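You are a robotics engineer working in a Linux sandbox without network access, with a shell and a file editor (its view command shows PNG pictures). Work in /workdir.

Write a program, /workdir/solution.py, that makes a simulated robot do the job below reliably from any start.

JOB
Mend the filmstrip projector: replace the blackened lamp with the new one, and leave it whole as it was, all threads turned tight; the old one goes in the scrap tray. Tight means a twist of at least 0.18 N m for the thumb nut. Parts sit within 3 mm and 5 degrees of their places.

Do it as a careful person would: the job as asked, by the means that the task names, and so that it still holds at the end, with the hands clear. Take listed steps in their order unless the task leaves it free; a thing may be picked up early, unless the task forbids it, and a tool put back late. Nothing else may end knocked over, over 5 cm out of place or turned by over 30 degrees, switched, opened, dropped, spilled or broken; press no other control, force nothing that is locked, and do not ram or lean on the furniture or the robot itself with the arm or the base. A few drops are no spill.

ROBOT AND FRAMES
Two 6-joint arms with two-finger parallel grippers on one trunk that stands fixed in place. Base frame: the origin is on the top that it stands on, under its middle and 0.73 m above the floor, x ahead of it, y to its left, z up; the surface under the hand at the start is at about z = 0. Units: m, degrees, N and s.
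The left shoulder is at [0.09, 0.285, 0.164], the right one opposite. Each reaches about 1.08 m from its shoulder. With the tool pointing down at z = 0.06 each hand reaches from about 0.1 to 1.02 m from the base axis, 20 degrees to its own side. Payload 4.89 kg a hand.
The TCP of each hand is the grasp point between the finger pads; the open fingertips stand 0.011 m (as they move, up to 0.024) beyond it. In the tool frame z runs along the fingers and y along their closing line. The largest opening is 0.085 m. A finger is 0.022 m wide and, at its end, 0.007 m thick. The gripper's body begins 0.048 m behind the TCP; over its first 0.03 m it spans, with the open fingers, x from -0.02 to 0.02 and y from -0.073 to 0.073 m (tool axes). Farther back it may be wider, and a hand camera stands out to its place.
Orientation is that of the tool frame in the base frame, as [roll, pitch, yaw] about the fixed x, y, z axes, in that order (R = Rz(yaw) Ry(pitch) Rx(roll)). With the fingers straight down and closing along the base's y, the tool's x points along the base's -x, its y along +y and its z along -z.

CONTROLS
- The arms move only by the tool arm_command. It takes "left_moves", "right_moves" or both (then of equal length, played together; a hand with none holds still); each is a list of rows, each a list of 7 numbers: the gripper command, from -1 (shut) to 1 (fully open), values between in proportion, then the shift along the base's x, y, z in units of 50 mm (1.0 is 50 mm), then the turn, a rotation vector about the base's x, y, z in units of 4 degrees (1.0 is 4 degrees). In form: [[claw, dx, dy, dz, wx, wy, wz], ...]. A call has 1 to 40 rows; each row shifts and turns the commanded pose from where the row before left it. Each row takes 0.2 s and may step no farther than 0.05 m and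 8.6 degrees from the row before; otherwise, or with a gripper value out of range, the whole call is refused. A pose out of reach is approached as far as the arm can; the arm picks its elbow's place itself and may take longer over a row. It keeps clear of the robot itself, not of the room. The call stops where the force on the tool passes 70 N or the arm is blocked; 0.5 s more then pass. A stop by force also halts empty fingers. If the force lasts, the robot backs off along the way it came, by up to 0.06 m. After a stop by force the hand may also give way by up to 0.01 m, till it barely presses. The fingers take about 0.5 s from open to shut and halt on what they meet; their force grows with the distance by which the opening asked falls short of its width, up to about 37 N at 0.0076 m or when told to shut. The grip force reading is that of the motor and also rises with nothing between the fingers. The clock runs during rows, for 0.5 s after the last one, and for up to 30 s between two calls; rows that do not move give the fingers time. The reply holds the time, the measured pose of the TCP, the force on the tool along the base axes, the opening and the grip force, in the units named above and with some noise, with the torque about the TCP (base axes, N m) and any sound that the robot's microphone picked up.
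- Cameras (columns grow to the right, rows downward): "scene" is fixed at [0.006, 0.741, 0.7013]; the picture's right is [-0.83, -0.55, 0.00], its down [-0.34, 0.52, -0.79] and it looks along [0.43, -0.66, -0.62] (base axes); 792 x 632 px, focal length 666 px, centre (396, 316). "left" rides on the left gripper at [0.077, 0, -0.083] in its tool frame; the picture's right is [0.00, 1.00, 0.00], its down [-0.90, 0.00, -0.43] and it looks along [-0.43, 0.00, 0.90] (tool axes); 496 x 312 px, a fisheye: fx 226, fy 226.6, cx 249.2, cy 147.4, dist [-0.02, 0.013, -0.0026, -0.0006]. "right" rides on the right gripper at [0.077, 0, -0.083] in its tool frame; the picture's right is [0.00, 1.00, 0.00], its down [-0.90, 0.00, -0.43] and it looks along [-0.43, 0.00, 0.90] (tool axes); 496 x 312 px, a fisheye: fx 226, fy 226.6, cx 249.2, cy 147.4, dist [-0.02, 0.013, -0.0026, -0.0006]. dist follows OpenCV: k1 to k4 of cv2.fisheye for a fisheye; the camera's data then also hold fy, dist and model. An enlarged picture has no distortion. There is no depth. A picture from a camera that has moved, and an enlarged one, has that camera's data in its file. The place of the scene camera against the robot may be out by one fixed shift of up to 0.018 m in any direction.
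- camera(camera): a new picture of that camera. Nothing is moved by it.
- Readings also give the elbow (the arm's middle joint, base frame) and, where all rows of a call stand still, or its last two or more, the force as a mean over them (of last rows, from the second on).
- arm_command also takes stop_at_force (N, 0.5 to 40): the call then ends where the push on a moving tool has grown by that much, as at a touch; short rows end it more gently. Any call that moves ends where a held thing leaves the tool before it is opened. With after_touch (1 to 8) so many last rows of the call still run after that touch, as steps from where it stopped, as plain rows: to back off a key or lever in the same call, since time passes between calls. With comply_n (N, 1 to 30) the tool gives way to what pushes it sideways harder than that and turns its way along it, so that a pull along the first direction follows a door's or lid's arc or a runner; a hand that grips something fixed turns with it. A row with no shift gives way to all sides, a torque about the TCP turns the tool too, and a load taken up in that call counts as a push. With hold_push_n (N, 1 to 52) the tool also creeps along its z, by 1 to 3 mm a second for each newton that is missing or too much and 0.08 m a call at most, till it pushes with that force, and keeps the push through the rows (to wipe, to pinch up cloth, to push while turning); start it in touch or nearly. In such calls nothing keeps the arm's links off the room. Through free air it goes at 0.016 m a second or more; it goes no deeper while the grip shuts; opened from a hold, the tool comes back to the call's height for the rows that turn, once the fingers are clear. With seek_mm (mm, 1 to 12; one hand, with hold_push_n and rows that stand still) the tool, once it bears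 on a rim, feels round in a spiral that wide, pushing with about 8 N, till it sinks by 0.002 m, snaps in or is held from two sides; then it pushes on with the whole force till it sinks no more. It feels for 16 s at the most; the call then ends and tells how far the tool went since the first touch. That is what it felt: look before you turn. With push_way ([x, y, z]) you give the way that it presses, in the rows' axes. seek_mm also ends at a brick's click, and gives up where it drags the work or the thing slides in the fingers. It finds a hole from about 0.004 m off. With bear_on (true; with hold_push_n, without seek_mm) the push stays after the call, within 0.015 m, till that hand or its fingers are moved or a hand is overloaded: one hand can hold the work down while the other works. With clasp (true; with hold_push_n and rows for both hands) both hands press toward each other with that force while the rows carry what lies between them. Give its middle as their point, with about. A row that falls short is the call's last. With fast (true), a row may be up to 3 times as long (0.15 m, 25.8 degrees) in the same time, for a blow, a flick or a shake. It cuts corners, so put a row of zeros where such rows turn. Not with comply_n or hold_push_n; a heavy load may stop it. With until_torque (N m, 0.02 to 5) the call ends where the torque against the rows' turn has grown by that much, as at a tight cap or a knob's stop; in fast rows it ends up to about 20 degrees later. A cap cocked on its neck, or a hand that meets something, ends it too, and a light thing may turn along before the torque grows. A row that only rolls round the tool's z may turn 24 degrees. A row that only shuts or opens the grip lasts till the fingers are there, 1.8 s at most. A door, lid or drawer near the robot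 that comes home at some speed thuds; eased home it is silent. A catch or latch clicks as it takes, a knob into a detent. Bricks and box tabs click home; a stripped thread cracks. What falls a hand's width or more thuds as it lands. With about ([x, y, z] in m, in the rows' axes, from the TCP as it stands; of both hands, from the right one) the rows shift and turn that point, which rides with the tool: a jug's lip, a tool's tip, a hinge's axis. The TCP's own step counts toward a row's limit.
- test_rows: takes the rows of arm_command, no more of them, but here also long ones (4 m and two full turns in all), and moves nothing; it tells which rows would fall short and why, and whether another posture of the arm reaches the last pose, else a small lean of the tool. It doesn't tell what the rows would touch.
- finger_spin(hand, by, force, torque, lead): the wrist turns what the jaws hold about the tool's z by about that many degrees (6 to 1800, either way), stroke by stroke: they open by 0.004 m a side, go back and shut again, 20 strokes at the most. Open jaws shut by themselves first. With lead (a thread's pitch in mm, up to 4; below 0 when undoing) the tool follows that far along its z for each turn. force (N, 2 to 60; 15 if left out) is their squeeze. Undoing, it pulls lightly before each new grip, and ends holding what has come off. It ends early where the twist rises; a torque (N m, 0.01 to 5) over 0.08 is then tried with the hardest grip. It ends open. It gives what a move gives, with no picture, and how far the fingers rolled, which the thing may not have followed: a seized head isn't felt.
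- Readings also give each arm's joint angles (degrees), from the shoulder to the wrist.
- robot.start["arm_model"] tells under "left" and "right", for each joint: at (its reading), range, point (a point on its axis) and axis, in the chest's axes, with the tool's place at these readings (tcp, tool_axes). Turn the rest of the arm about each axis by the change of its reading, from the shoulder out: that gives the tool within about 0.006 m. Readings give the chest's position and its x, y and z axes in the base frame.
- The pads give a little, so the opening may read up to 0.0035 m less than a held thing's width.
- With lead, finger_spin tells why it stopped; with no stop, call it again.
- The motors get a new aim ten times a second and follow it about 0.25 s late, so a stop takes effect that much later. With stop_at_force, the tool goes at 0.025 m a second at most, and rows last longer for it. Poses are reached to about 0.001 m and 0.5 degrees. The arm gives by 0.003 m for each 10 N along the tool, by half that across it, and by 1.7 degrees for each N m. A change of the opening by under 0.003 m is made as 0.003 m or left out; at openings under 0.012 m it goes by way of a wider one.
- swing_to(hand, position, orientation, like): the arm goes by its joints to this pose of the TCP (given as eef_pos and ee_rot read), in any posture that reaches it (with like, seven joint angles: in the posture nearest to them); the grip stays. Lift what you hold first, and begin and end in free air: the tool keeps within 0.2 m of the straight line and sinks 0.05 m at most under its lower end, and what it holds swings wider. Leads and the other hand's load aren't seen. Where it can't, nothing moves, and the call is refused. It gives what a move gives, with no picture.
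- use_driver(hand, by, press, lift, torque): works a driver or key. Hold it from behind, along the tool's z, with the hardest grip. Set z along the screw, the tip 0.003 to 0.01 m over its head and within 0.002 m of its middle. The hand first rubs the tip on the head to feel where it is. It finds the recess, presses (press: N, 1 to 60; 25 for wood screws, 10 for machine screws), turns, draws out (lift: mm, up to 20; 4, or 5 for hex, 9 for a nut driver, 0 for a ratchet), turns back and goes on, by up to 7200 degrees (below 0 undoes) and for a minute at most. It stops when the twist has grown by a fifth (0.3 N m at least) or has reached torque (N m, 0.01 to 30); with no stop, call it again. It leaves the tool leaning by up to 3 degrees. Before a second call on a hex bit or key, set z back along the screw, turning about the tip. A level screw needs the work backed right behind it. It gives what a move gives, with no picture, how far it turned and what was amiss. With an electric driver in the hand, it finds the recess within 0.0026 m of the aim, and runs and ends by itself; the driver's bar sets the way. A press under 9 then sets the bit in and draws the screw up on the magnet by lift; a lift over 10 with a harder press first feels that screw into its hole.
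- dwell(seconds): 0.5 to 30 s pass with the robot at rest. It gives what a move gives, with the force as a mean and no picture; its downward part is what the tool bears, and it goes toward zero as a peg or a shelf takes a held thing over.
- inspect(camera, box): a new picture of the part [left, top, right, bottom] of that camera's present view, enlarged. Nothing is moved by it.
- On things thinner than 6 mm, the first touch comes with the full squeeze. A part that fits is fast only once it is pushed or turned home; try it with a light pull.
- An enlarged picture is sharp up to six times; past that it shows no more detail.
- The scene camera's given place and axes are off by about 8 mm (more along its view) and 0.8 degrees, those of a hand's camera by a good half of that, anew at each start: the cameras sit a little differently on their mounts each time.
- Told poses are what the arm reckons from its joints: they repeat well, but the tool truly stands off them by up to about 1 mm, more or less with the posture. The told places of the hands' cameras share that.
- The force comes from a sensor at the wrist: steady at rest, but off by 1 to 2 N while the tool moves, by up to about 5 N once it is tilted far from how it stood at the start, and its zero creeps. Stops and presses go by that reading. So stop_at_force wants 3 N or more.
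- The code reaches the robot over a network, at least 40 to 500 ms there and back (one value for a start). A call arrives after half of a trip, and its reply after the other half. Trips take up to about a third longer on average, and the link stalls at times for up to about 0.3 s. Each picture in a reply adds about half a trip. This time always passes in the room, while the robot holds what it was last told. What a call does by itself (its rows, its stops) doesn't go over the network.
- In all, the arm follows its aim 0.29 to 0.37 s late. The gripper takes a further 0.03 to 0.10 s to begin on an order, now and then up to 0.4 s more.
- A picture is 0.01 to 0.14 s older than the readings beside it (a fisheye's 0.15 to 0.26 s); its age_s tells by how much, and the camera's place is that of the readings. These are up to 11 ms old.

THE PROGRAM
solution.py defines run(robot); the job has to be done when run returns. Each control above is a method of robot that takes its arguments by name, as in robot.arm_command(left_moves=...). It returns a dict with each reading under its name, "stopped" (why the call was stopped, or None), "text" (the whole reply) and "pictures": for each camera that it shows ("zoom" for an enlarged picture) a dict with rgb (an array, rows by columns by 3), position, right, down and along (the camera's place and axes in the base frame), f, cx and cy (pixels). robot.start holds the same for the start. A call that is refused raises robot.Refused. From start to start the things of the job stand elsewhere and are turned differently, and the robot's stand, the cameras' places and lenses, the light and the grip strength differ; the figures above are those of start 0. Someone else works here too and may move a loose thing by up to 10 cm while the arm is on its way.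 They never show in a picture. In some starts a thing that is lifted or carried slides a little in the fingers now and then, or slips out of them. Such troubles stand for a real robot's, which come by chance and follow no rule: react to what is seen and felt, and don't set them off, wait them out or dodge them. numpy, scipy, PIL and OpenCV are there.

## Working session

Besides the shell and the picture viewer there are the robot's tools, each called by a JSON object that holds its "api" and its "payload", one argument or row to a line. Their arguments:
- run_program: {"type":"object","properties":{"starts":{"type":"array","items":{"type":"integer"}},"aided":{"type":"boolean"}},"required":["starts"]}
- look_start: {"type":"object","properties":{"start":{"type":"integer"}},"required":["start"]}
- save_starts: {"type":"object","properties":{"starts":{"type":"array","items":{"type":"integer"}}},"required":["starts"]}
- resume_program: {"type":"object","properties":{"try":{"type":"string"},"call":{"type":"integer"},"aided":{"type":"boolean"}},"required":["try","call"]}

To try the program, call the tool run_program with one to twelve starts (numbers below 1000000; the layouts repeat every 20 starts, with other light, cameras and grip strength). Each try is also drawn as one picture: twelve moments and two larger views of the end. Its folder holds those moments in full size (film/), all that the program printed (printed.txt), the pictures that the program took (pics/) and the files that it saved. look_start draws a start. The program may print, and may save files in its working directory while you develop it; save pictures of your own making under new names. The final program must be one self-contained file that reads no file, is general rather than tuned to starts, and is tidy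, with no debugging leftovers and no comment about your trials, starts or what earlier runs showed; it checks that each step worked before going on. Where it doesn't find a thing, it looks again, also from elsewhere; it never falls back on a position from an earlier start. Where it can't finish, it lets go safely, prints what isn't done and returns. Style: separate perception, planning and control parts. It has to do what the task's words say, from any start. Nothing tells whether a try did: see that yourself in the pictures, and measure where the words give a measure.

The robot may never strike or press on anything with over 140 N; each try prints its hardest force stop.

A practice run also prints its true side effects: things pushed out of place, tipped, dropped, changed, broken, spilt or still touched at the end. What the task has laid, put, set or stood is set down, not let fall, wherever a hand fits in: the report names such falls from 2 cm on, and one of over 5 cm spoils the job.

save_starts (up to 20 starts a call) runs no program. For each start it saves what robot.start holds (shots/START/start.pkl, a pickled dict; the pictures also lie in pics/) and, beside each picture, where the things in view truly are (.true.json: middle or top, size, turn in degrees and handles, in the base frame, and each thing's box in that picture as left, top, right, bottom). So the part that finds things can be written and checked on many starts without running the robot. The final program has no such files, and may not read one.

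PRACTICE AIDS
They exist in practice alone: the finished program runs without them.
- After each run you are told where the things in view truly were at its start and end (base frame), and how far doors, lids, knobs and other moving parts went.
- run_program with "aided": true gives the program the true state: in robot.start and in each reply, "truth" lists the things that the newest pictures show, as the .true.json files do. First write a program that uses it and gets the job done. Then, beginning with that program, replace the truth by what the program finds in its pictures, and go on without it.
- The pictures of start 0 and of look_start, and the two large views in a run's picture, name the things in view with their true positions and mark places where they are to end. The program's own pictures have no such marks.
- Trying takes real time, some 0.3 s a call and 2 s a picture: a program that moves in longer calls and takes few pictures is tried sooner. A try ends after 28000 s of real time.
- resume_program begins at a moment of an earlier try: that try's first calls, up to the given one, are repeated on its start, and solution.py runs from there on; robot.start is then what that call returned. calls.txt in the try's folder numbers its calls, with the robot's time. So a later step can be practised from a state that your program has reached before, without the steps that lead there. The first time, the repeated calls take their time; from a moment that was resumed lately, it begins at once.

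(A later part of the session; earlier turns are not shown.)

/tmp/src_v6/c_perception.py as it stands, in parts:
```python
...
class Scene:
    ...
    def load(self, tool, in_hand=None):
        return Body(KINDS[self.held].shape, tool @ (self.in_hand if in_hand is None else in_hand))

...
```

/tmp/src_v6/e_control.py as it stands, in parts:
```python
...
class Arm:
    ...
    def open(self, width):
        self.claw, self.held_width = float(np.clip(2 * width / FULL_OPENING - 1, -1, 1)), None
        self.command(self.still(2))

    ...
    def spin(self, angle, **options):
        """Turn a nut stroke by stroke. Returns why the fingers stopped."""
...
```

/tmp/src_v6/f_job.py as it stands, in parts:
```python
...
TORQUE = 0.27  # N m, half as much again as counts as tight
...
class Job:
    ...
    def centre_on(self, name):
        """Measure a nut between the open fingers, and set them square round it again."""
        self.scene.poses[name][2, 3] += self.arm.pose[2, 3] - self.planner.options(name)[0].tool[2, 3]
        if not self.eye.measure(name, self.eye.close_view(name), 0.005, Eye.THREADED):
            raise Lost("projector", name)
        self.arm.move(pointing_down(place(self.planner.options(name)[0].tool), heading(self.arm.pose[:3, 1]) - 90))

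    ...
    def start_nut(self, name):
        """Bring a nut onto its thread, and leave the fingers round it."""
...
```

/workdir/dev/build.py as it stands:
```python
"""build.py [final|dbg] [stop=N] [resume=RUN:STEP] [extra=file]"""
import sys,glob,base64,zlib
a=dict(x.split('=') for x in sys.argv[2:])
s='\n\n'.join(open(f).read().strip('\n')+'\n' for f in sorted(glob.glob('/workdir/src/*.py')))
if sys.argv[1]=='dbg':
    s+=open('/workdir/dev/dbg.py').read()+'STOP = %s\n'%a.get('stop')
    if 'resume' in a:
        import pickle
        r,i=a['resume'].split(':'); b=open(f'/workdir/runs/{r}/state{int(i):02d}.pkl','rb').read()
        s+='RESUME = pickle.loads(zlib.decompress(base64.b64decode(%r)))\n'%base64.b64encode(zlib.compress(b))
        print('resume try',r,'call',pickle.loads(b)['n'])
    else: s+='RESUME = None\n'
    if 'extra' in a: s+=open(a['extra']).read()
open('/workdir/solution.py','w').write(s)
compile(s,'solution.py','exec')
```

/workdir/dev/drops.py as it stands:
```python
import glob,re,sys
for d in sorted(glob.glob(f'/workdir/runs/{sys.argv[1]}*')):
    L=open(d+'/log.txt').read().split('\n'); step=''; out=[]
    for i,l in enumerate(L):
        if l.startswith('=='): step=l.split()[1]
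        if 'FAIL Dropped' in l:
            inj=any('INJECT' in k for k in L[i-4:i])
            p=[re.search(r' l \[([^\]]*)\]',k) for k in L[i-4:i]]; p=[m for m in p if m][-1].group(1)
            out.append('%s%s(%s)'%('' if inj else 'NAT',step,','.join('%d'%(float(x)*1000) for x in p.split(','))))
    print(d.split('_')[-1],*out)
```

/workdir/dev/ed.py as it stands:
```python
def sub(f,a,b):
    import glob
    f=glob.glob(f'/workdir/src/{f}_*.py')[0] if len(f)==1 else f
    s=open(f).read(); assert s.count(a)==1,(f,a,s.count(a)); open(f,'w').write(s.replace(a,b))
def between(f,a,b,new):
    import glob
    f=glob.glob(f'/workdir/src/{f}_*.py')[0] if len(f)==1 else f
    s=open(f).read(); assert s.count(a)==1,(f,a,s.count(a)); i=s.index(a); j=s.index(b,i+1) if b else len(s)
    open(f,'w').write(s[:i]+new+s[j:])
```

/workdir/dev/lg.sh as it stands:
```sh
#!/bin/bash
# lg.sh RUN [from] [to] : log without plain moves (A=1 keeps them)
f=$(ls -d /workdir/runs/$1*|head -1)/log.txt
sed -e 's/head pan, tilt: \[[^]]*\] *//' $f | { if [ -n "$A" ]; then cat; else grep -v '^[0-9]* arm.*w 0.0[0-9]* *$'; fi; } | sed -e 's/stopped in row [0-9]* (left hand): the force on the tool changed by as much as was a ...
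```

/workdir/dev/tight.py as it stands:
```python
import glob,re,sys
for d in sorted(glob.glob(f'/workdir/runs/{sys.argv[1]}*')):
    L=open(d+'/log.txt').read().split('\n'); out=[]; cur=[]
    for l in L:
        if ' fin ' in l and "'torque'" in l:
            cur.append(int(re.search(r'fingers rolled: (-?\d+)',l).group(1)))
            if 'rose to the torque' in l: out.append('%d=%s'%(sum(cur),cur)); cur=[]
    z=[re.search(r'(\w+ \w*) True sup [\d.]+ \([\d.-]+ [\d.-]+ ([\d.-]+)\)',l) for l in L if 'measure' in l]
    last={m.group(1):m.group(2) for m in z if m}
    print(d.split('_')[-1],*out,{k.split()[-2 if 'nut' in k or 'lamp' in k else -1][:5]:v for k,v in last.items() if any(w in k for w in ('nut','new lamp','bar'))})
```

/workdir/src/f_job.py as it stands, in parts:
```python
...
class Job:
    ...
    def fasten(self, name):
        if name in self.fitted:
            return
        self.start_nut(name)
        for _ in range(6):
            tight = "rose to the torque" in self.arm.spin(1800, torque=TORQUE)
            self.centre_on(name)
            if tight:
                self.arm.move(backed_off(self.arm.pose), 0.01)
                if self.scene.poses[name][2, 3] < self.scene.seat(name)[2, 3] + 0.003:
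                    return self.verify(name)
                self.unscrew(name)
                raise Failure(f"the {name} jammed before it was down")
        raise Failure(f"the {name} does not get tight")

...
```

```bash
cd /workdir; python dev/tight.py 032; python dev/drops.py 032 | cut -c1-220; grep -n '!! FAIL' runs/032_start*/log.txt | cut -c1-220
```

```text
start112 2161=[1080, 900, 181] 2166=[1080, 900, 186] {'new': '42.6', 'first': '134.4', 'secon': '134.3', 'clamp': '111.8'}
start113 2161=[1080, 900, 181] 2161=[1080, 900, 181] {'new': '41.8', 'first': '133.8', 'secon': '133.9', 'clamp': '111.3'}
start114 2161=[1080, 900, 181] 2167=[1080, 900, 187] {'new': '41.0', 'first': '132.8', 'secon': '133.1', 'clamp': '110.4'}
start115 2162=[1080, 900, 182] 2183=[1080, 900, 203] {'new': '42.4', 'first': '134.3', 'secon': '134.3', 'clamp': '111.9'}
start116 2161=[1080, 900, 181] 2182=[1080, 900, 202] {'new': '41.7', 'first': '133.6', 'secon': '133.7', 'clamp': '111.1'}
start117 2161=[1080, 900, 181] 2205=[1080, 900, 225] {'new': '41.5', 'first': '133.6', 'secon': '133.8', 'clamp': '110.9'}
start118 2162=[1080, 900, 182] 2161=[1080, 900, 181] {'new': '42.0', 'first': '134.0', 'secon': '134.1', 'clamp': '111.5'}
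start119 2161=[1080, 900, 181] 2181=[1080, 900, 201] {'new': '42.2', 'first': '134.3', 'secon': '134.0', 'clamp': '111.6'}
start120 2181=[1080, 900, 201] 2181=[1080, 900, 201] {'new': '40.9', 'first': '132.7', 'secon': '133.0', 'clamp': '110.3'}
start121 2161=[1080, 900, 181] 2166=[1080, 900, 186] {'new': '41.9', 'first': '133.9', 'secon': '133.7', 'clamp': '111.4'}
start122 2109=[1080, 900, 129] 2182=[1080, 900, 202] {'new': '41.4', 'first': '133.1', 'secon': '133.7', 'clamp': '110.9'}
start123 2341=[1080, 900, 361] 2182=[1080, 900, 202] {'new': '41.7', 'first': '133.5', 'secon': '133.6', 'clamp': '111.0'}
start112
start113 NAT9(330,119,153)
start114
start115
start116
start117
start118
start119
start120
start121
start122 NAT5(286,119,185) NAT13(346,228,79)
start123
runs/032_start113/log.txt:175:!! FAIL Dropped the part slipped out of the fingers ['remove', 'take', 'lift', 'move', '_dfollow', 'follow', 'command']
runs/032_start113/log.txt:296:!! FAIL Lost the clamp bar could not be seen in place ['install', 'take_upright', 'take', '_dhold', 'hold']
runs/032_start113/log.txt:350:!! FAIL Failure the hood met something over its seat ['install', 'offer']
runs/032_start115/log.txt:41:!! FAIL Lost the new lamp could not be seen in place ['stand_lamp', 'take', 'reach_for']
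runs/032_start120/log.txt:132:!! FAIL Lost the projector and the second nut could not be seen in place ['remove', 'unscrew', 'reach_for', 'locate']
runs/032_start122/log.txt:99:!! FAIL Dropped the part slipped out of the fingers ['remove', 'unscrew', 'lift', 'move', '_dfollow', 'follow', 'command']
runs/032_start122/log.txt:308:!! FAIL Dropped the part slipped out of the fingers ['install', 'offer', 'travel', '_dfollow', 'follow', 'command']
runs/032_start122/log.txt:371:!! FAIL Lost the hood could not be seen in place ['install', 'take_upright', 'take', '_dhold', 'hold']
```

```bash
cd /workdir && dev/lg.sh 032_start113 | awk '/^== 13/,/^== 15/' | cut -c1-190 | head -90
```

```text
== 13 fit the clamp bar after call 337 cpu 30
   measure 343 clamp bar True sup 0.69 (361.3 296.4 0.3) yaw 45.8 tilt 0.3 moved [-0.   0.2  0.1]  0.1s
345 arm 837.7 l [0.3625,0.2968,0.0312] [179.9,0.0,-134.1] F [-0.1,-0.1,0.1] w 0.0339 f6
!! FAIL Lost the clamp bar could not be seen in place ['install','take_upright','take','_dhold','hold']
   measure 352 first nut True sup 0.79 (215.5 55.0 0.1) yaw 28.2 tilt 0.2 moved [-1.7  0.4  0. ]  0.0s
   find clamp bar True [(356,180,0.77),(356,180,0.56),(356,0,0.72),(356,107,0.16)] ('(451.0 256.0 -0.2) yaw 39.2 tilt 0.0','') 0.4s
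   make_out 359 clamp bar True [(0,0.75),(3,0.81),(3,0.63),(0,0.75),(3,0.81),(3,0.65),(107,0.51),(107,0.47),(107,0.51),(107,0.5),(180,0.81),(180,0.39),(173,0.68),(173,0.48)] ('(449.9 255.3 0
   make_out 362 clamp bar True [(0,0.7),(1,0.71),(0,0.69),(1,0.7),(107,0.27),(109,0.28),(180,0.26),(170,0.35)] ('(449.6 255.6 1.6) yaw 39.1 tilt 0.2','') 0.4s
   measure 368 clamp bar True sup 0.70 (449.9 255.5 1.6) yaw 39.0 tilt 0.2 moved [ 0.2 -0.1  0. ]  0.1s
370 arm 872.7 l [0.4507,0.255,0.0323] [179.8,0.4,-141.1] F [-0.4,0.1,0.8] w 0.0339 f6
   load 373 clamp bar True sup 0.65 moved [0.9 0.3 0. ] [ 0.   1.2 -0.3]  0.1s
   measure 377 second nut True sup 0.63 (207.7 134.1 0.1) yaw -14.3 tilt 0.2 moved [ 0.1 -0.   0. ]  0.1s
   measure 378 projector True sup 0.60 (329.6 118.9 -0.2) yaw 0.8 tilt 0.3 moved [ 0.7 -0.2  0.1]  0.4s
   load 379 clamp bar True sup 0.69 moved [-0.7  0.   1.6] [ 0.  -1.2 -0.1]  0.1s
   measure 382 projector True sup 0.64 (329.1 119.0 -0.2) yaw 0.8 tilt 0.3 moved [-0.5  0.1 -0. ]  0.5s
   load 383 clamp bar True sup 0.70 moved [ 0.1  0.1 -0.1] [ 0.   0.1 -0.1]  0.1s
384 arm 887.8 l [0.3296,0.1188,0.1875] [-179.8,0.3,-179.5] F [-0.5,0.5,-0.6] w 0.014 f5.0
386 arm 892.4 l [0.3297,0.1191,0.1437] [-179.8,0.3,-179.5] F [0.1,-0.6,0.8] w 0.014 f5.0 TOUCH
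387 arm 893.5 l [0.3296,0.1191,0.1437] [-179.8,0.4,-179.5] F [0.2,-0.5,0.8] w 0.014 f5.0 TOUCH
   measure 390 clamp bar True sup 0.72 (329.2 119.2 111.3) yaw 1.0 tilt 0.3 moved [ 0.5 -0.3  0. ]  0.1s
== 14 fit the hood after call 390 cpu 35
   measure 396 hood True sup 0.89 (384.0 408.1 -0.0) yaw 0.9 tilt 0.1 moved [0.4 0.4 0. ]  0.1s
398 arm 908.7 l [0.384,0.4085,0.1047] [-179.9,-0.2,-179.0] F [-0.1,-0.2,0.2] w 0.0801 f6
   load 401 hood True sup 0.81 moved [ 0.   0.4 -0. ] [ 0.  -0.2 -0.1]  0.1s
   measure 405 second nut True sup 0.75 (208.5 134.0 0.1) yaw -14.4 tilt 0.2 moved [ 0.7 -0.1 -0. ]  0.0s
   measure 406 projector True sup 0.59 (330.1 118.8 -0.2) yaw 0.8 tilt 0.3 moved [ 1.  -0.2  0. ]  0.4s
   load 407 hood True sup 0.81 moved [ 0.1  0.  -0. ] [-0.   0.1 -0.1]  0.1s
   measure 410 projector True sup 0.61 (329.0 119.1 -0.2) yaw 0.9 tilt 0.3 moved [-1.1  0.3 -0. ]  0.5s
   load 411 hood True sup 0.81 moved [-0.  0.  0.] [ 0.  0. -0.]  0.1s
412 arm 927.9 l [0.3307,0.119,0.2204] [-179.9,0.1,-179.4] F [-0.4,0.1,-1.8] w 0.0581 f5.0 TOUCH
!! FAIL Failure the hood met something over its seat ['install','offer']
   measure 418 first nut True sup 0.74 (215.6 54.8 0.1) yaw 27.4 tilt 0.2 moved [ 0.1 -0.1  0. ]  0.0s
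   load 419 hood True sup 0.84 moved [ 0.1 -0.   0. ] [0.  0.4 0. ]  0.1s
   measure 423 first nut True sup 0.76 (215.4 54.6 0.1) yaw 26.8 tilt 0.2 moved [-0.1 -0.3  0. ]  0.0s
   measure 425 projector True sup 0.59 (330.2 118.8 -0.2) yaw 0.8 tilt 0.3 moved [ 1.2 -0.3  0. ]  0.4s
   load 426 hood True sup 0.81 moved [ 0.1 -0.1 -0.1] [-0. -0. -0.]  0.1s
   measure 429 projector True sup 0.60 (328.4 119.2 -0.2) yaw 0.9 tilt 0.2 moved [-1.8  0.5 -0. ]  0.5s
   load 430 hood True sup 0.81 moved [-0.  0.  0.] [ 0. -0. -0.]  0.1s
431 arm 955.9 l [0.3278,0.1186,0.1585] [180.0,-0.1,-179.1] F [-0.1,0.0,-1.1] w 0.0581 f5.0
433 arm 959.5 l [0.3283,0.119,0.1354] [179.8,0.6,-179.2] F [0.3,-0.5,-1.8] w 0.0581 f5.0 TOUCH
434 arm 960.6 l [0.3284,0.119,0.1354] [179.8,0.5,-179.2] F [-0.7,-0.7,-2.1] w 0.0581 f5.0 TOUCH
   measure 437 hood True sup 0.86 (328.8 119.5 30.0) yaw 1.1 tilt 0.2 moved [0.5 0.2 0.2]  0.1s
== 15 screw the second nut tight after call 437 cpu 39
```

```bash
cd /workdir && W=260 dev/lg.sh 032_start122 | awk '/^== 15/,/^== 17/' | head -60; echo; W=260 dev/lg.sh 032_start123 | awk '/^== 15/,/^== 16/' | head -40
```

```text
== 15 screw the second nut tight after call 491 cpu 44
   measure 497 second nut True sup 0.60 (208.5 143.5 -0.0) yaw -2.1 tilt 0.2 moved [-0.2  0.1 -0. ]  0.2s
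499 arm 1179.4 l [0.2082,0.1436,0.0271] [-179.9,-0.3,-179.7] F [0.4,0.2,0.5] w 0.0455 f6
   load 502 second nut True sup 0.63 moved [ 0.   0.4 -0.1] [-0.  -0.8  0. ]  0.1s
   measure 506 projector True sup 0.77 (329.4 118.9 -0.7) yaw -0.2 tilt 0.6 moved [-1.   0.9 -0.2]  0.4s
   load 507 second nut True sup 0.64 moved [-0.1 -0.1  0.2] [ 0.  -0.2  0. ]  0.1s
   measure 510 projector True sup 0.73 (329.7 119.1 -0.7) yaw -0.2 tilt 0.5 moved [ 0.3  0.3 -0. ]  0.7s
   load 511 second nut True sup 0.64 moved [ 0. -0. -0.] [0. 0. 0.]  0.1s
512 arm 1198.0 l [0.3707,0.1204,0.183] [-179.4,-0.3,179.8] F [0.9,0.8,0.0] w 0.0269 f5.0
514 arm 1201.4 l [0.3706,0.1198,0.1667] [-179.9,-0.4,179.8] F [1.2,1.0,1.1] w 0.0269 f5.0 TOUCH
515 arm 1202.7 l [0.3706,0.1198,0.1667] [-179.9,-0.4,179.8] F [1.6,0.6,1.1] w 0.0269 f5.0 TOUCH
516 fin 1268.5 l [0.3711,0.1201,0.1622] [179.8,0.0,-0.4] F [1.0,0.7,-0.1] w 0.04 {'by': 1800,'force': 30,'lead': np.float64(1.0),'torque': 0.27} fingers rolled: 1080.0 strokes: 7
   measure 517 second nut True sup 0.66 (371.8 119.1 137.4) yaw -0.2 tilt 0.4 moved [ 0.7 -1.   2. ]  0.1s
519 fin 1332.3 l [0.3719,0.1198,0.1611] [-179.2,-0.1,-0.3] F [0.5,0.1,0.7] w 0.0391 {'by': 1800,'force': 30,'lead': np.float64(1.0),'torque': 0.27} fingers rolled: 900.0 strokes: 6
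   measure 520 second nut True sup 0.61 (372.4 119.1 135.3) yaw -0.2 tilt 0.4 moved [ 0.6 -0.   1. ]  0.0s
522 fin 1360.6 l [0.3714,0.1198,0.1616] [-179.8,0.0,57.6] F [0.7,0.8,0.5] w 0.0391 {'by': 1800,'force': 30,'lead': np.float64(1.0),'torque': 0.27} fingers rolled: 129.0 strokes: 3 stopped: the twist at the wrist rose to the torque asked for
   measure 523 second nut True sup 0.58 (372.2 120.0 134.5) yaw -0.2 tilt 0.4 moved [-0.2  1.  -0.3]  0.1s
   measure 526 second nut True sup 0.58 (371.5 119.1 133.7) yaw 2.3 tilt 0.5 moved [ 0.7 -0.8  0. ]  0.2s
== 16 screw the first nut tight after call 526 cpu 48
   measure 532 first nut True sup 0.61 (192.1 87.8 -0.0) yaw 33.7 tilt 0.6 moved [-0.1  0.2 -0. ]  0.1s
534 arm 1380.7 l [0.1923,0.0883,0.027] [-179.8,0.0,179.8] F [-0.1,0.3,0.9] w 0.0453 f6
   load 537 first nut True sup 0.64 moved [-0.   0.4  0.2] [-0.  -0.8 -0. ]  0.1s
   measure 541 projector True sup 0.60 (329.9 118.0 -0.5) yaw -0.3 tilt 0.5 moved [ 0.2 -1.1  0.2]  0.3s
   load 542 first nut True sup 0.65 moved [ 0.   0.  -0.1] [-0.  -0.1 -0. ]  0.1s
   measure 545 projector True sup 0.60 (330.0 118.5 -0.5) yaw -0.2 tilt 0.6 moved [ 0.1  0.5 -0. ]  0.3s
   load 546 first nut True sup 0.64 moved [ 0.1 -0.  -0. ] [-0.  -0.1 -0. ]  0.1s
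547 arm 1397.7 l [0.2874,0.1196,0.1823] [-180.0,-0.2,-179.9] F [0.6,0.3,0.5] w 0.0269 f5.0
549 arm 1401.2 l [0.2875,0.1193,0.1668] [179.7,-0.9,179.6] F [1.0,0.7,1.4] w 0.0269 f5.0 TOUCH
550 arm 1402.4 l [0.2875,0.1193,0.1668] [179.7,-0.9,179.6] F [0.9,0.9,1.4] w 0.0269 f5.0 TOUCH
551 fin 1467.8 l [0.2874,0.1193,0.1624] [-179.3,0.5,-0.9] F [1.5,0.1,0.6] w 0.0405 {'by': 1800,'force': 30,'lead': np.float64(1.0),'torque': 0.27} fingers rolled: 1080.0 strokes: 7
   measure 552 first nut True sup 0.66 (287.3 118.9 136.9) yaw -0.4 tilt 0.3 moved [ 0.4 -0.9  1.3]  0.0s
554 fin 1532.3 l [0.2877,0.1196,0.1614] [179.7,0.2,-0.7] F [0.6,0.4,0.0] w 0.0407 {'by': 1800,'force': 30,'lead': np.float64(1.0),'torque': 0.27} fingers rolled: 900.0 strokes: 6
   measure 555 first nut True sup 0.65 (287.0 118.7 134.6) yaw -0.4 tilt 0.3 moved [-0.3 -0.2  0.1]  0.1s
557 fin 1568.7 l [0.2868,0.1198,0.1608] [179.9,-0.5,146.6] F [0.5,1.0,0.2] w 0.0405 {'by': 1800,'force': 30,'lead': np.float64(1.0),'torque': 0.27} fingers rolled: 202.0 strokes: 4 stopped: the twist at the wrist rose to the torque asked for
   measure 558 first nut True sup 0.58 (286.6 120.2 134.1) yaw -0.4 tilt 0.3 moved [-0.4  1.5  0.1]  0.1s
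   measure 561 first nut True sup 0.57 (287.2 119.2 133.2) yaw -0.1 tilt 0.6 moved [ 0.1 -0.4  0. ]  0.2s
== 17 check the work after call 561 cpu 51

== 15 screw the second nut tight after call 397 cpu 37
   measure 403 second nut True sup 0.63 (207.7 144.1 0.0) yaw -6.0 tilt 0.4 moved [-0.1  0.   0. ]  0.2s
405 arm 906.8 l [0.2078,0.1437,0.0264] [179.8,-0.3,179.7] F [-1.0,0.2,0.1] w 0.0455 f6
   load 408 second nut True sup 0.54 moved [ 0.1 -0.  -0.2] [ 0. -0.  0.]  0.1s
   measure 412 projector True sup 0.70 (328.9 120.9 -0.5) yaw 0.0 tilt 0.2 moved [-0.1 -0.5  0.1]  0.4s
   load 413 second nut True sup 0.58 moved [-0.1  0.   0.1] [0. 0. 0.]  0.1s
   measure 416 projector True sup 0.63 (328.9 121.0 -0.5) yaw -0.0 tilt 0.3 moved [-0.1  0.1  0. ]  0.8s
   load 417 second nut True sup 0.62 moved [ 0. -0. -0.] [ 0. -0.  0.]  0.1s
418 arm 923.2 l [0.3708,0.1204,0.1818] [179.6,-0.5,-179.9] F [-0.6,0.4,0.2] w 0.0266 f5.0
420 arm 926.2 l [0.3714,0.1205,0.1663] [179.9,-0.1,-179.9] F [0.2,0.4,1.3] w 0.0266 f5.0 TOUCH
421 arm 927.3 l [0.3714,0.1204,0.1663] [179.9,-0.1,-179.8] F [-0.1,0.5,1.2] w 0.0266 f5.0 TOUCH
422 fin 992.1 l [0.3719,0.1204,0.162] [-178.9,0.2,0.1] F [-0.4,0.9,0.1] w 0.0403 {'by': 1800,'force': 30,'lead': np.float64(1.0),'torque': 0.27} fingers rolled: 1080.0 strokes: 7
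   measure 423 second nut True sup 0.65 (371.5 121.0 137.3) yaw 0.2 tilt 0.3 moved [-0.1  0.6  2.1]  0.1s
425 fin 1057.0 l [0.371,0.1203,0.1605] [-179.5,0.2,0.6] F [-0.3,0.9,0.0] w 0.0403 {'by': 1800,'force': 30,'lead': np.float64(1.0),'torque': 0.27} fingers rolled: 900.0 strokes: 6
   measure 426 second nut True sup 0.60 (371.7 121.0 135.3) yaw 0.2 tilt 0.3 moved [0.2 0.1 1.6]  0.1s
428 fin 1104.5 l [0.3714,0.1203,0.161] [-179.9,0.2,165.9] F [0.0,0.9,0.5] w 0.0392 {'by': 1800,'force': 30,'lead': np.float64(1.0),'torque': 0.27} fingers rolled: 361.0 strokes: 5 stopped: the twist at the wrist rose to the torque asked for
   measure 429 second nut True sup 0.55 (371.4 120.2 134.2) yaw 0.2 tilt 0.3 moved [-0.3 -0.9  0. ]  0.1s
   measure 432 second nut True sup 0.52 (371.8 120.6 133.5) yaw -2.7 tilt 0.3 moved [1.  0.2 0.1]  0.2s
== 16 screw the first nut tight after call 432 cpu 42
```

```bash
cd /workdir && W=220 dev/lg.sh 032_start120 | awk '/^== 6/,/^== 7/' | head -40; cat runs/032_start122/printed.txt; ls runs/032_start122 | grep -v jpg | head -40
```

```text
== 6 take the second nut off after call 161 cpu 14
   measure 166 projector True sup 0.55 (330.3 121.2 0.1) yaw -0.8 tilt 0.1 moved [ 0.   1.5 -0.1]  1.0s
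   measure 167 second nut False sup 0.40 (371.6 121.1 134.2) yaw 3.7 tilt 0.1 moved [-0.5  0.3 -0. ]  0.2s
!! FAIL Lost the projector and the second nut could not be seen in place ['remove','unscrew','reach_for','locate']
   find projector True [(175,0,0.64)] ('(331.0 118.2 -0.4) yaw -0.6 tilt 0.1','') 1.5s
   measure 178 projector True sup 0.70 (330.6 120.6 -0.5) yaw -0.8 tilt 0.1 moved [-0.4  2.4 -0.1]  1.0s
   finds_seated 179 second nut True [(1,0.71),(1,0.71),(0,0.24),(0,0.24),(0,0.24),(0,0.11)] ('(372.5 120.7 133.0) yaw -0.8 tilt 0.5','') 0.1s
   measure 185 projector True sup 0.41 (327.7 121.3 -0.5) yaw -0.1 tilt 0.1 moved [-2.9  0.8  0. ]  0.3s
   measure 186 second nut True sup 0.57 (371.1 120.1 133.1) yaw 2.6 tilt 0.5 moved [ 1.5 -1.8 -0. ]  0.2s
188 arm 415.5 l [0.3716,0.1204,0.1596] [179.9,0.0,0.1] F [0.2,-0.4,0.7] w 0.0449 f6
189 fin 484.0 l [0.3711,0.1203,0.162] [-179.7,0.4,-49.7] F [0.2,-0.3,0.0] w 0.0404 {'by': -1800,'force': 30,'lead': np.float64(-1.0)} fingers rolled: -1030.0 strokes: 6
   measure 190 second nut True sup 0.60 (370.6 120.3 136.3) yaw 2.6 tilt 0.5 moved [-0.5  0.3  1.1]  0.1s
196 fin 566.2 l [0.3714,0.1206,0.1655] [179.8,0.4,-59.4] F [-0.1,-0.5,-0.2] w 0.0408 {'by': -1800,'force': 30,'lead': np.float64(-1.0)} fingers rolled: -890.0 strokes: 6
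   measure 197 second nut True sup 0.60 (370.8 120.3 138.7) yaw 2.6 tilt 0.5 moved [ 0.1 -0.1  0. ]  0.1s
203 fin 604.7 l [0.3714,0.1202,0.1708] [-179.8,0.0,-59.7] F [0.0,-0.8,-1.0] w 0.0268 {'by': -1800,'force': 30,'lead': np.float64(-1.0)} fingers rolled: -360.0 strokes: 3 stopped: it has come off its thread and is still h
   load 206 second nut True sup 0.62 moved [-0.8  1.4 -0.5] [ 0.  -0.1  0. ]  0.1s
   load 211 second nut True sup 0.64 moved [ 0.1  0.  -0.1] [0.  0.2 0. ]  0.1s
213 arm 619.8 l [0.153,0.136,0.0257] [-179.8,0.1,-59.7] F [0.6,-0.7,0.8] w 0.0268 f4 TOUCH
   measure 216 second nut True sup 0.55 (152.7 136.7 -0.0) yaw 123.7 tilt 0.2 moved [ 1.2  0.9 -0. ]  0.1s
== 7 take the hood off after call 216 cpu 22
Trying to take the first nut off: the part slipped out of the fingers.
Trying to fit the clamp bar: the part slipped out of the fingers.
Trying to fit the hood: the hood could not be seen in place.
The lamp is replaced and the projector is whole again.
calls.txt
film
film.png
log.txt
pics
printed.txt
solution.py
state00.pkl
state01.pkl
state02.pkl
state03.pkl
state04.pkl
state05.pkl
state06.pkl
state07.pkl
state08.pkl
state09.pkl
state10.pkl
state11.pkl
state12.pkl
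state13.pkl
state14.pkl
state15.pkl
state16.pkl
state17.pkl
views.pkl
```

```bash
cd /workdir && sed -n 515,530p runs/032_start122/calls.txt | cut -c1-200; for s in 112 113 114 118 121; do W=250 dev/lg.sh 032_start$s | grep 'rose to' | cut -c1-200; done; ls runs | tail -30 | tr '\n' ' '; cat runs/027*/printed.txt | cut -c1-200 | tail -30
```

```text
515 1202.7 s arm_command
516 1268.5 s finger_spin
517 1268.8 s inspect
518 1270.5 s arm_command
519 1332.3 s finger_spin
520 1332.6 s inspect
521 1334.3 s arm_command
522 1360.6 s finger_spin
523 1360.9 s inspect
524 1362.6 s arm_command
525 1365.1 s arm_command
526 1365.4 s inspect
527 1366.9 s test_rows
528 1368.5 s arm_command
529 1373.1 s arm_command
530 1373.4 s camera
434 fin 1163.6 l [0.3716,0.1205,0.1609] [179.9,-0.6,165.8] F [0.4,-0.5,-0.7] w 0.0392 {'by': 1800,'force': 30,'lead': np.float64(1.0),'torque': 0.27} fingers rolled: 181.0 strokes: 4 stopped: the twis
469 fin 1370.2 l [0.2871,0.1203,0.1616] [-179.9,0.3,155.3] F [0.5,-0.9,-0.7] w 0.04 {'by': 1800,'force': 30,'lead': np.float64(1.0),'torque': 0.27} fingers rolled: 186.0 strokes: 4 stopped: the twist 
468 fin 1163.8 l [0.3715,0.1198,0.1617] [180.0,0.0,164.1] F [-0.3,-0.2,-0.2] w 0.0392 {'by': 1800,'force': 30,'lead': np.float64(1.0),'torque': 0.27} fingers rolled: 181.0 strokes: 4 stopped: the twis
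503 fin 1363.5 l [0.2862,0.1193,0.1616] [179.9,0.1,167.1] F [-0.4,0.1,-0.6] w 0.0392 {'by': 1800,'force': 30,'lead': np.float64(1.0),'torque': 0.27} fingers rolled: 181.0 strokes: 4 stopped: the twist
412 fin 1237.0 l [0.3717,0.1198,0.1604] [-179.9,0.4,173.4] F [0.2,0.3,-0.2] w 0.0392 {'by': 1800,'force': 30,'lead': np.float64(1.0),'torque': 0.27} fingers rolled: 181.0 strokes: 4 stopped: the twist
447 fin 1450.1 l [0.2877,0.1196,0.1604] [-179.9,0.3,153.5] F [0.3,-0.4,-0.8] w 0.0405 {'by': 1800,'force': 30,'lead': np.float64(1.0),'torque': 0.27} fingers rolled: 187.0 strokes: 4 stopped: the twis
429 fin 1172.9 l [0.3705,0.1206,0.1615] [-180.0,-0.2,157.9] F [0.5,0.6,-0.2] w 0.0392 {'by': 1800,'force': 30,'lead': np.float64(1.0),'torque': 0.27} fingers rolled: 182.0 strokes: 4 stopped: the twis
464 fin 1376.6 l [0.2862,0.1201,0.1621] [179.9,0.1,149.8] F [1.0,0.4,-0.8] w 0.0404 {'by': 1800,'force': 30,'lead': np.float64(1.0),'torque': 0.27} fingers rolled: 181.0 strokes: 4 stopped: the twist 
375 fin 1044.7 l [0.3716,0.1211,0.1612] [-179.8,-0.2,164.2] F [-0.8,-0.2,0.2] w 0.0393 {'by': 1800,'force': 30,'lead': np.float64(1.0),'torque': 0.27} fingers rolled: 181.0 strokes: 4 stopped: the twi
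410 fin 1246.5 l [0.2871,0.1206,0.1609] [180.0,-0.2,152.7] F [-0.1,-0.2,1.1] w 0.04 {'by': 1800,'force': 30,'lead': np.float64(1.0),'torque': 0.27} fingers rolled: 186.0 strokes: 4 stopped: the twist 
030_start106 030_start107 030_start108 030_start109 030_start110 030_start111 031_start20 031_start23 031_start25 031_start28 031_start32 031_start33 031_start34 031_start35 031_start36 031_start37 031_start38 031_start39 032_start112 032_start113 032_start114 032_start115 032_start116 032_start117 032_start118 032_start119 032_start120 032_start121 032_start122 032_start123 
```

```bash
cd /workdir && for s in 122 112 119; do echo == $s; W=250 dev/lg.sh 032_start$s | awk '/^== 6/,/^== 7/' | grep -E ' fin |f4|FAIL' | sed -e "s/{'by.*}//" | cut -c1-170;  W=250 dev/lg.sh 032_start$s | awk '/^== 15/,/^== 16/' | grep -E ' fin |f6|f5|FAIL' | sed -e "s/{'by.*}//" | cut -c1-150; done; ls -d runs/02[5-7]*; for d in runs/027*; do tail -25 $d/printed.txt | cut -c1-200; done
```

```text
== 122
172 fin 517.4 l [0.371,0.1199,0.1624] [-179.0,-0.4,-50.6] F [0.7,0.5,1.0] w 0.0407  fingers rolled: -850.0 strokes: 6
180 fin 590.3 l [0.3711,0.1202,0.1657] [180.0,-0.5,-50.7] F [0.8,0.2,0.5] w 0.0407  fingers rolled: -720.0 strokes: 5
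187 fin 661.6 l [0.3711,0.1198,0.1667] [179.7,-0.3,-50.9] F [1.0,0.4,1.4] w 0.0407  fingers rolled: -720.0 strokes: 5
203 arm 686.3 l [0.2087,0.1434,0.0274] [-180.0,-0.5,173.7] F [1.3,0.5,1.2] w 0.0269 f4 TOUCH
499 arm 1179.4 l [0.2082,0.1436,0.0271] [-179.9,-0.3,-179.7] F [0.4,0.2,0.5] w 0.0455 f6
512 arm 1198.0 l [0.3707,0.1204,0.183] [-179.4,-0.3,179.8] F [0.9,0.8,0.0] w 0.0269 f5.0
514 arm 1201.4 l [0.3706,0.1198,0.1667] [-179.9,-0.4,179.8] F [1.2,1.0,1.1] w 0.0269 f5.0 TOUCH
515 arm 1202.7 l [0.3706,0.1198,0.1667] [-179.9,-0.4,179.8] F [1.6,0.6,1.1] w 0.0269 f5.0 TOUCH
516 fin 1268.5 l [0.3711,0.1201,0.1622] [179.8,0.0,-0.4] F [1.0,0.7,-0.1] w 0.04  fingers rolled: 1080.0 strokes: 7
519 fin 1332.3 l [0.3719,0.1198,0.1611] [-179.2,-0.1,-0.3] F [0.5,0.1,0.7] w 0.0391  fingers rolled: 900.0 strokes: 6
522 fin 1360.6 l [0.3714,0.1198,0.1616] [-179.8,0.0,57.6] F [0.7,0.8,0.5] w 0.0391  fingers rolled: 129.0 strokes: 3 stopped: the twist at the wrist r
== 112
176 fin 490.3 l [0.3719,0.1198,0.1629] [-179.9,0.2,-49.6] F [0.1,-0.6,-0.2] w 0.0408  fingers rolled: -851.0 strokes: 7
183 fin 561.3 l [0.371,0.1209,0.1657] [-179.2,0.5,-60.3] F [1.0,-0.7,-0.3] w 0.0408  fingers rolled: -710.0 strokes: 5
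190 fin 630.9 l [0.3718,0.1199,0.1721] [-179.9,0.5,-50.7] F [0.4,-1.1,-0.7] w 0.0267  fingers rolled: -730.0 strokes: 5 stopped: it has come off its thread and is still h
200 arm 646.5 l [0.2074,0.1448,0.0273] [-179.9,0.2,174.2] F [0.3,-0.4,1.1] w 0.0267 f4 TOUCH
411 arm 972.9 l [0.208,0.1451,0.0264] [-179.8,-0.2,179.9] F [-0.2,-0.5,-0.4] w 0.0456 f6
424 arm 990.5 l [0.3715,0.1205,0.1823] [179.8,-0.2,-179.6] F [-0.5,-1.4,-0.6] w 0.0267 f5.0
426 arm 993.7 l [0.3716,0.1206,0.1661] [-179.9,0.0,179.9] F [0.5,-0.5,0.5] w 0.0265 f5.0 TOUCH
427 arm 994.8 l [0.3716,0.1206,0.1661] [-179.9,0.0,179.9] F [0.4,-0.9,0.1] w 0.0265 f5.0 TOUCH
428 fin 1061.1 l [0.3715,0.1206,0.1627] [-179.9,0.2,0.6] F [0.4,-1.0,-1.1] w 0.04  fingers rolled: 1080.0 strokes: 7
431 fin 1127.0 l [0.3717,0.1205,0.161] [179.9,-0.7,0.9] F [-0.3,-0.9,-0.4] w 0.0392  fingers rolled: 900.0 strokes: 6
434 fin 1163.6 l [0.3716,0.1205,0.1609] [179.9,-0.6,165.8] F [0.4,-0.5,-0.7] w 0.0392  fingers rolled: 181.0 strokes: 4 stopped: the twist at the wris
== 119
147 fin 451.7 l [0.3712,0.1204,0.163] [-179.6,0.3,-50.5] F [0.1,-0.1,0.0] w 0.0407  fingers rolled: -850.0 strokes: 6
154 fin 534.0 l [0.3714,0.1205,0.1661] [179.9,0.6,-50.7] F [-0.2,-0.4,0.3] w 0.0407  fingers rolled: -900.0 strokes: 6
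160 fin 585.0 l [0.3714,0.1202,0.1722] [-179.7,0.2,-50.8] F [-0.2,0.0,-0.5] w 0.0269  fingers rolled: -540.0 strokes: 4 stopped: it has come off its thread and is still h
170 arm 600.8 l [0.1602,0.1442,0.027] [179.9,0.1,-95.8] F [-0.8,0.8,-0.1] w 0.0269 f4 TOUCH
381 arm 913.9 l [0.1605,0.1437,0.0267] [179.9,0.0,-179.7] F [-0.3,-0.2,1.0] w 0.0455 f6
394 arm 931.1 l [0.372,0.1197,0.1816] [179.6,0.4,-179.7] F [-0.3,0.2,0.0] w 0.0269 f5.0
396 arm 934.2 l [0.3711,0.1203,0.1659] [179.8,0.0,179.8] F [0.4,-0.3,1.8] w 0.0265 f5.0 TOUCH
397 arm 935.4 l [0.3709,0.1203,0.1658] [179.8,0.0,179.8] F [0.3,-0.1,1.1] w 0.0265 f5.0 TOUCH
398 fin 1002.3 l [0.371,0.1202,0.1619] [-179.6,-0.7,0.1] F [0.2,-0.1,0.3] w 0.04  fingers rolled: 1080.0 strokes: 7
401 fin 1068.0 l [0.3717,0.1202,0.1616] [-179.3,-0.6,0.3] F [-0.6,-0.6,0.3] w 0.0391  fingers rolled: 900.0 strokes: 6
404 fin 1102.9 l [0.3714,0.1205,0.162] [-179.8,-0.1,165.5] F [-0.7,-0.2,0.4] w 0.0391  fingers rolled: 181.0 strokes: 4 stopped: the twist at the wris
runs/025_start0
runs/026_start5
runs/027_start0
```

```bash
cd /workdir && cat > solution.py <<'EOF'
def yaw(robot):
    r = robot.camera(camera="left")
    return [(t["centre"], t.get("yaw")) for t in r["truth"] if "nut" in t["name"] and t["centre"][0] > 0.34]
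def run(robot):
    print(yaw(robot))
    for tq in (0.18, 0.18, 0.22, 0.27, 0.27, 0.27):
        r = robot.finger_spin(hand="left", by=1800, force=30, lead=1.0, torque=tq)
        print(tq, [l[:60] for l in r["text"].splitlines() if l.startswith(("fingers", "strokes", "stopped", "heard"))], r["left_ee_rot"], yaw(robot))
EOF
```

```text
(no output)
```

{"api": "resume_program", "payload": {
  "try": "032_start122",
  "call": 524,
  "aided": true
}}

```text
start 122: the program ran to its end; ended at 1439 s after 13 calls; force stops 0; side effects: none; picture: runs/033_start122/film.png
truly, at the start (base frame, m): filmstrip projector middle [0.33, 0.065, 0.075], turned -90.0 degrees; lamp hood middle [0.33, 0.12, 0.082], turned -90.0 degrees; new lamp middle [0.292, -0.143, 0.023], turned 153.0 degrees; thumb nut middle [0.288, 0.12, 0.141], turned -90.0 degrees; thumb nut middle [0.372, 0.12, 0.141], turned -90.0 degrees; scrap tray top [0.44, -0.173, 0.004], turned -61.0 degrees; projector leaflet middle [0.576, 0.149, 0.133], turned -98.0 degrees; scrap tray middle [0.44, -0.173, 0.011], turned -61.0 degrees; lamp holder middle [0.294, -0.185, 0.011], turned -113.0 degrees
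truly, at the end (base frame, m): filmstrip projector middle [0.33, 0.065, 0.075], turned -90.0 degrees; lamp hood middle [0.33, 0.12, 0.082], turned -89.0 degrees; thumb nut middle [0.193, 0.088, 0.007], turned -28.0 degrees; thumb nut middle [0.372, 0.12, 0.141], turned -116.0 degrees; blackened lamp middle [0.44, -0.173, 0.035], turned -90.0 degrees; scrap tray top [0.44, -0.173, 0.004], turned -61.0 degrees; projector leaflet middle [0.576, 0.149, 0.133], turned -98.0 degrees; scrap tray middle [0.44, -0.173, 0.011], turned -61.0 degrees; lamp holder middle [0.294, -0.185, 0.011], turned -113.0 degrees
[([0.371, 0.12, 0.141], -109.0)]
0.18 ['fingers rolled: 0.0', 'strokes: 2', 'stopped: the twist at the wrist rose to the torque asked for'] [-179.9, 0.0, 55.3] [([0.371, 0.12, 0.141], -111.0)]
0.18 ['fingers rolled: 0.0', 'strokes: 2', 'stopped: the twist at the wrist rose to the torque asked for'] [-179.9, 0.0, 53.6] [([0.372, 0.12, 0.141], -112.0)]
0.22 ['fingers rolled: 0.0', 'strokes: 2', 'stopped: the twist at the wrist rose to the torque asked for'] [-180.0, 0.0, 51.2] [([0.372, 0.12, 0.141], -114.0)]
0.27 ['fingers rolled: 0.0', 'strokes: 2', 'stopped: the twist at the wrist rose to the torque asked for'] [180.0, 0.0, 48.7] [([0.372, 0.12, 0.141], -115.0)]
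0.27 ['fingers rolled: 0.0', 'strokes: 2', 'stopped: the twist at the wrist rose to the torque asked for'] [-180.0, 0.0, 47.0] [([0.372, 0.12, 0.141], -116.0)]
0.27 ['fingers rolled: 0.0', 'strokes: 2', 'stopped: the twist at the wrist rose to the torque asked for'] [-180.0, 0.0, 47.0] [([0.372, 0.12, 0.141], -116.0)]
```

```bash
cd /workdir; ls start0 start0/pics shots/0/pics; python -c "
import json
for t in json.load(open('shots/0/pics/000_scene.true.json')): print(t)
" | cut -c1-400
```

```text
shots/0/pics:
000_left.json
000_left.png
000_left.true.json
000_right.json
000_right.png
000_right.true.json
000_scene.json
000_scene.png
000_scene.true.json

start0:
pics

start0/pics:
000_left.json
000_left.png
000_right.json
000_right.png
000_scene.json
000_scene.png
time_s
things
```

View /workdir/runs/032_start122/film.png

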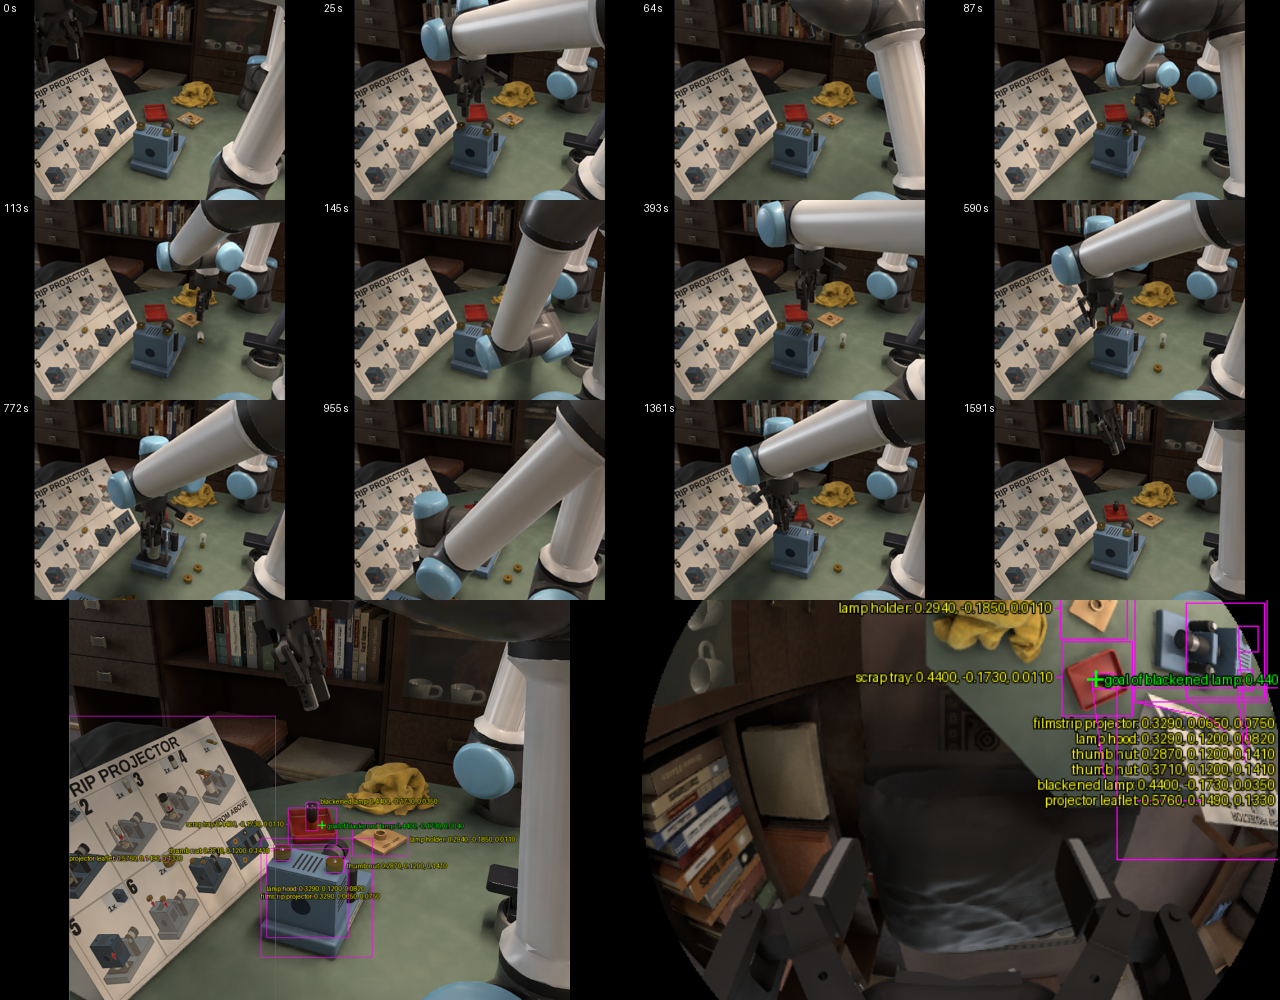

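```bash
cd /workdir && cat > /tmp/e.py <<'EOF'
exec(open('dev/ed.py').read())
sub('f', '''        self.start_nut(name)
        for _ in range(6):
            tight = "rose to the torque" in self.arm.spin(1800, torque=TORQUE)
            self.centre_on(name)
            if tight:
''', '''        self.start_nut(name)
        stops = 0
        for _ in range(8):
            stops = stops + 1 if "rose to the torque" in self.arm.spin(1800, torque=TORQUE) else 0
            self.centre_on(name)
            if stops == 2:  # the second stop, with the fingers set square again, confirms the first
''')
EOF
python /tmp/e.py; python dev/build.py final; awk 'length>120{print FILENAME": "FNR": "length}' src/*.py; cat > dev/unused.py <<'EOF'
import ast,re,collections
s=open('/workdir/solution.py').read(); t=ast.parse(s)
names=set()
for n in ast.walk(t):
    if isinstance(n,(ast.FunctionDef,ast.ClassDef)): names.add(n.name)
    elif isinstance(n,ast.Name) and isinstance(n.ctx,ast.Store): names.add(n.id)
    elif isinstance(n,ast.Attribute) and isinstance(n.ctx,ast.Store): names.add(n.attr)
    elif isinstance(n,ast.alias): names.add(n.asname or n.name)
    elif isinstance(n,ast.arg): names.add(n.arg)
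used=collections.Counter()
for n in ast.walk(t):
    if isinstance(n,ast.Name) and isinstance(n.ctx,ast.Load): used[n.id]+=1
    elif isinstance(n,ast.Attribute) and isinstance(n.ctx,ast.Load): used[n.attr]+=1
print('unused',[n for n in names if not used[n]])
for f in ast.walk(t):
    if isinstance(f,ast.FunctionDef):
        st={n.id for n in ast.walk(f) if isinstance(n,ast.Name) and isinstance(n.ctx,ast.Store)}|{a.arg for a in f.args.args}
        ld={n.id for n in ast.walk(f) if isinstance(n,ast.Name) and isinstance(n.ctx,ast.Load)}
        if st-ld-{'_'}: print(f.name,st-ld-{'_'})
import builtins
defined=names|set(dir(builtins))|{h.name for h in ast.walk(t) if isinstance(h,ast.ExceptHandler)}
print('undefined',{n.id for n in ast.walk(t) if isinstance(n,ast.Name) and n.id not in defined})
EOF
python dev/unused.py; grep -n '#' solution.py | grep -v '====' | cut -c1-170
```

```text
src/b_models.py: 123: 124
src/b_models.py: 125: 128
src/d_planning.py: 245: 122
src/d_planning.py: 293: 122
src/f_job.py: 214: 121
unused ['run', '_']
sightings {'self'}
perches {'self'}
best_fit {'self'}
lookouts {'self'}
undefined set()
24:# Geometry
197:# Models of the hand and of the things
228:# Each tint tests a pixel's redness, blueness and brightness: log ratios, relative to the table's.
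262:    way: tuple = None  # the closing line in the part's frame; None for any diameter
263:    asides: tuple = (0,)  # how far off the middle of the pads the part may be taken
270:    patches: list  # (tint, points) that tell it in a picture; "not " before a tint turns the test round
271:    period: float = 0  # the turn about z after which it looks the same; 0 if it is round
272:    rests: tuple = ((0, 0),)  # the turns about x and y in which it can lie
273:    topples: tuple = ()  # turns from which it falls by itself into a more upright rest
274:    pinches: tuple = ()  # the first is the one with which it goes on the projector
275:    support: float = 0.4  # the share of its outline that has to show as edges
287:# The projector's frame stands under the lamp, with x along the two posts and the lens toward -y.
312:# The bar's edges are rounded, so they show inside its bulk.
393:# Perception
537:            end_on = unit(self.view.eye - place(pose) - shifts) @ pose[:3, 2] > 0.7  # its top then hides the rest
833:        if kind.pinches:  # the projector's own parts have the same colours, so what shows against it comes last
885:# Planning
888:# Where the parts are laid out round the projector, in its frame, so that none is carried over another.
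1207:# Control
1218:    GIVE = np.array([0.00015, 0.00015, 0.0003])  # metres for each newton, with the tool pointing down
1346:# The job
1352:TORQUE = 0.27  # N m, half as much again as counts as tight
1375:        self.tried = []  # the tool poses of grips that have come to nothing
1376:        self.lost = set()  # things that have to be looked for
1377:        self.rough = set()  # things that were only seen from afar
1378:        self.mistaken = []  # places where a thing seemed to be from afar, but was not from near by
1379:        self.hemmed = None  # a part that the hand could not get at
1380:        self.fitted = set()  # parts that were put on and felt to go home
1423:    # ---- Moving about ----------------------------------------------------------------------------
1481:    # ---- Looking ---------------------------------------------------------------------------------
1574:    # ---- Taking and setting down -----------------------------------------------------------------
1665:    # ---- Taking the projector apart --------------------------------------------------------------
1709:    # ---- Putting it together ---------------------------------------------------------------------
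1808:            if stops == 2:  # the second stop, with the fingers set square again, confirms the first
```

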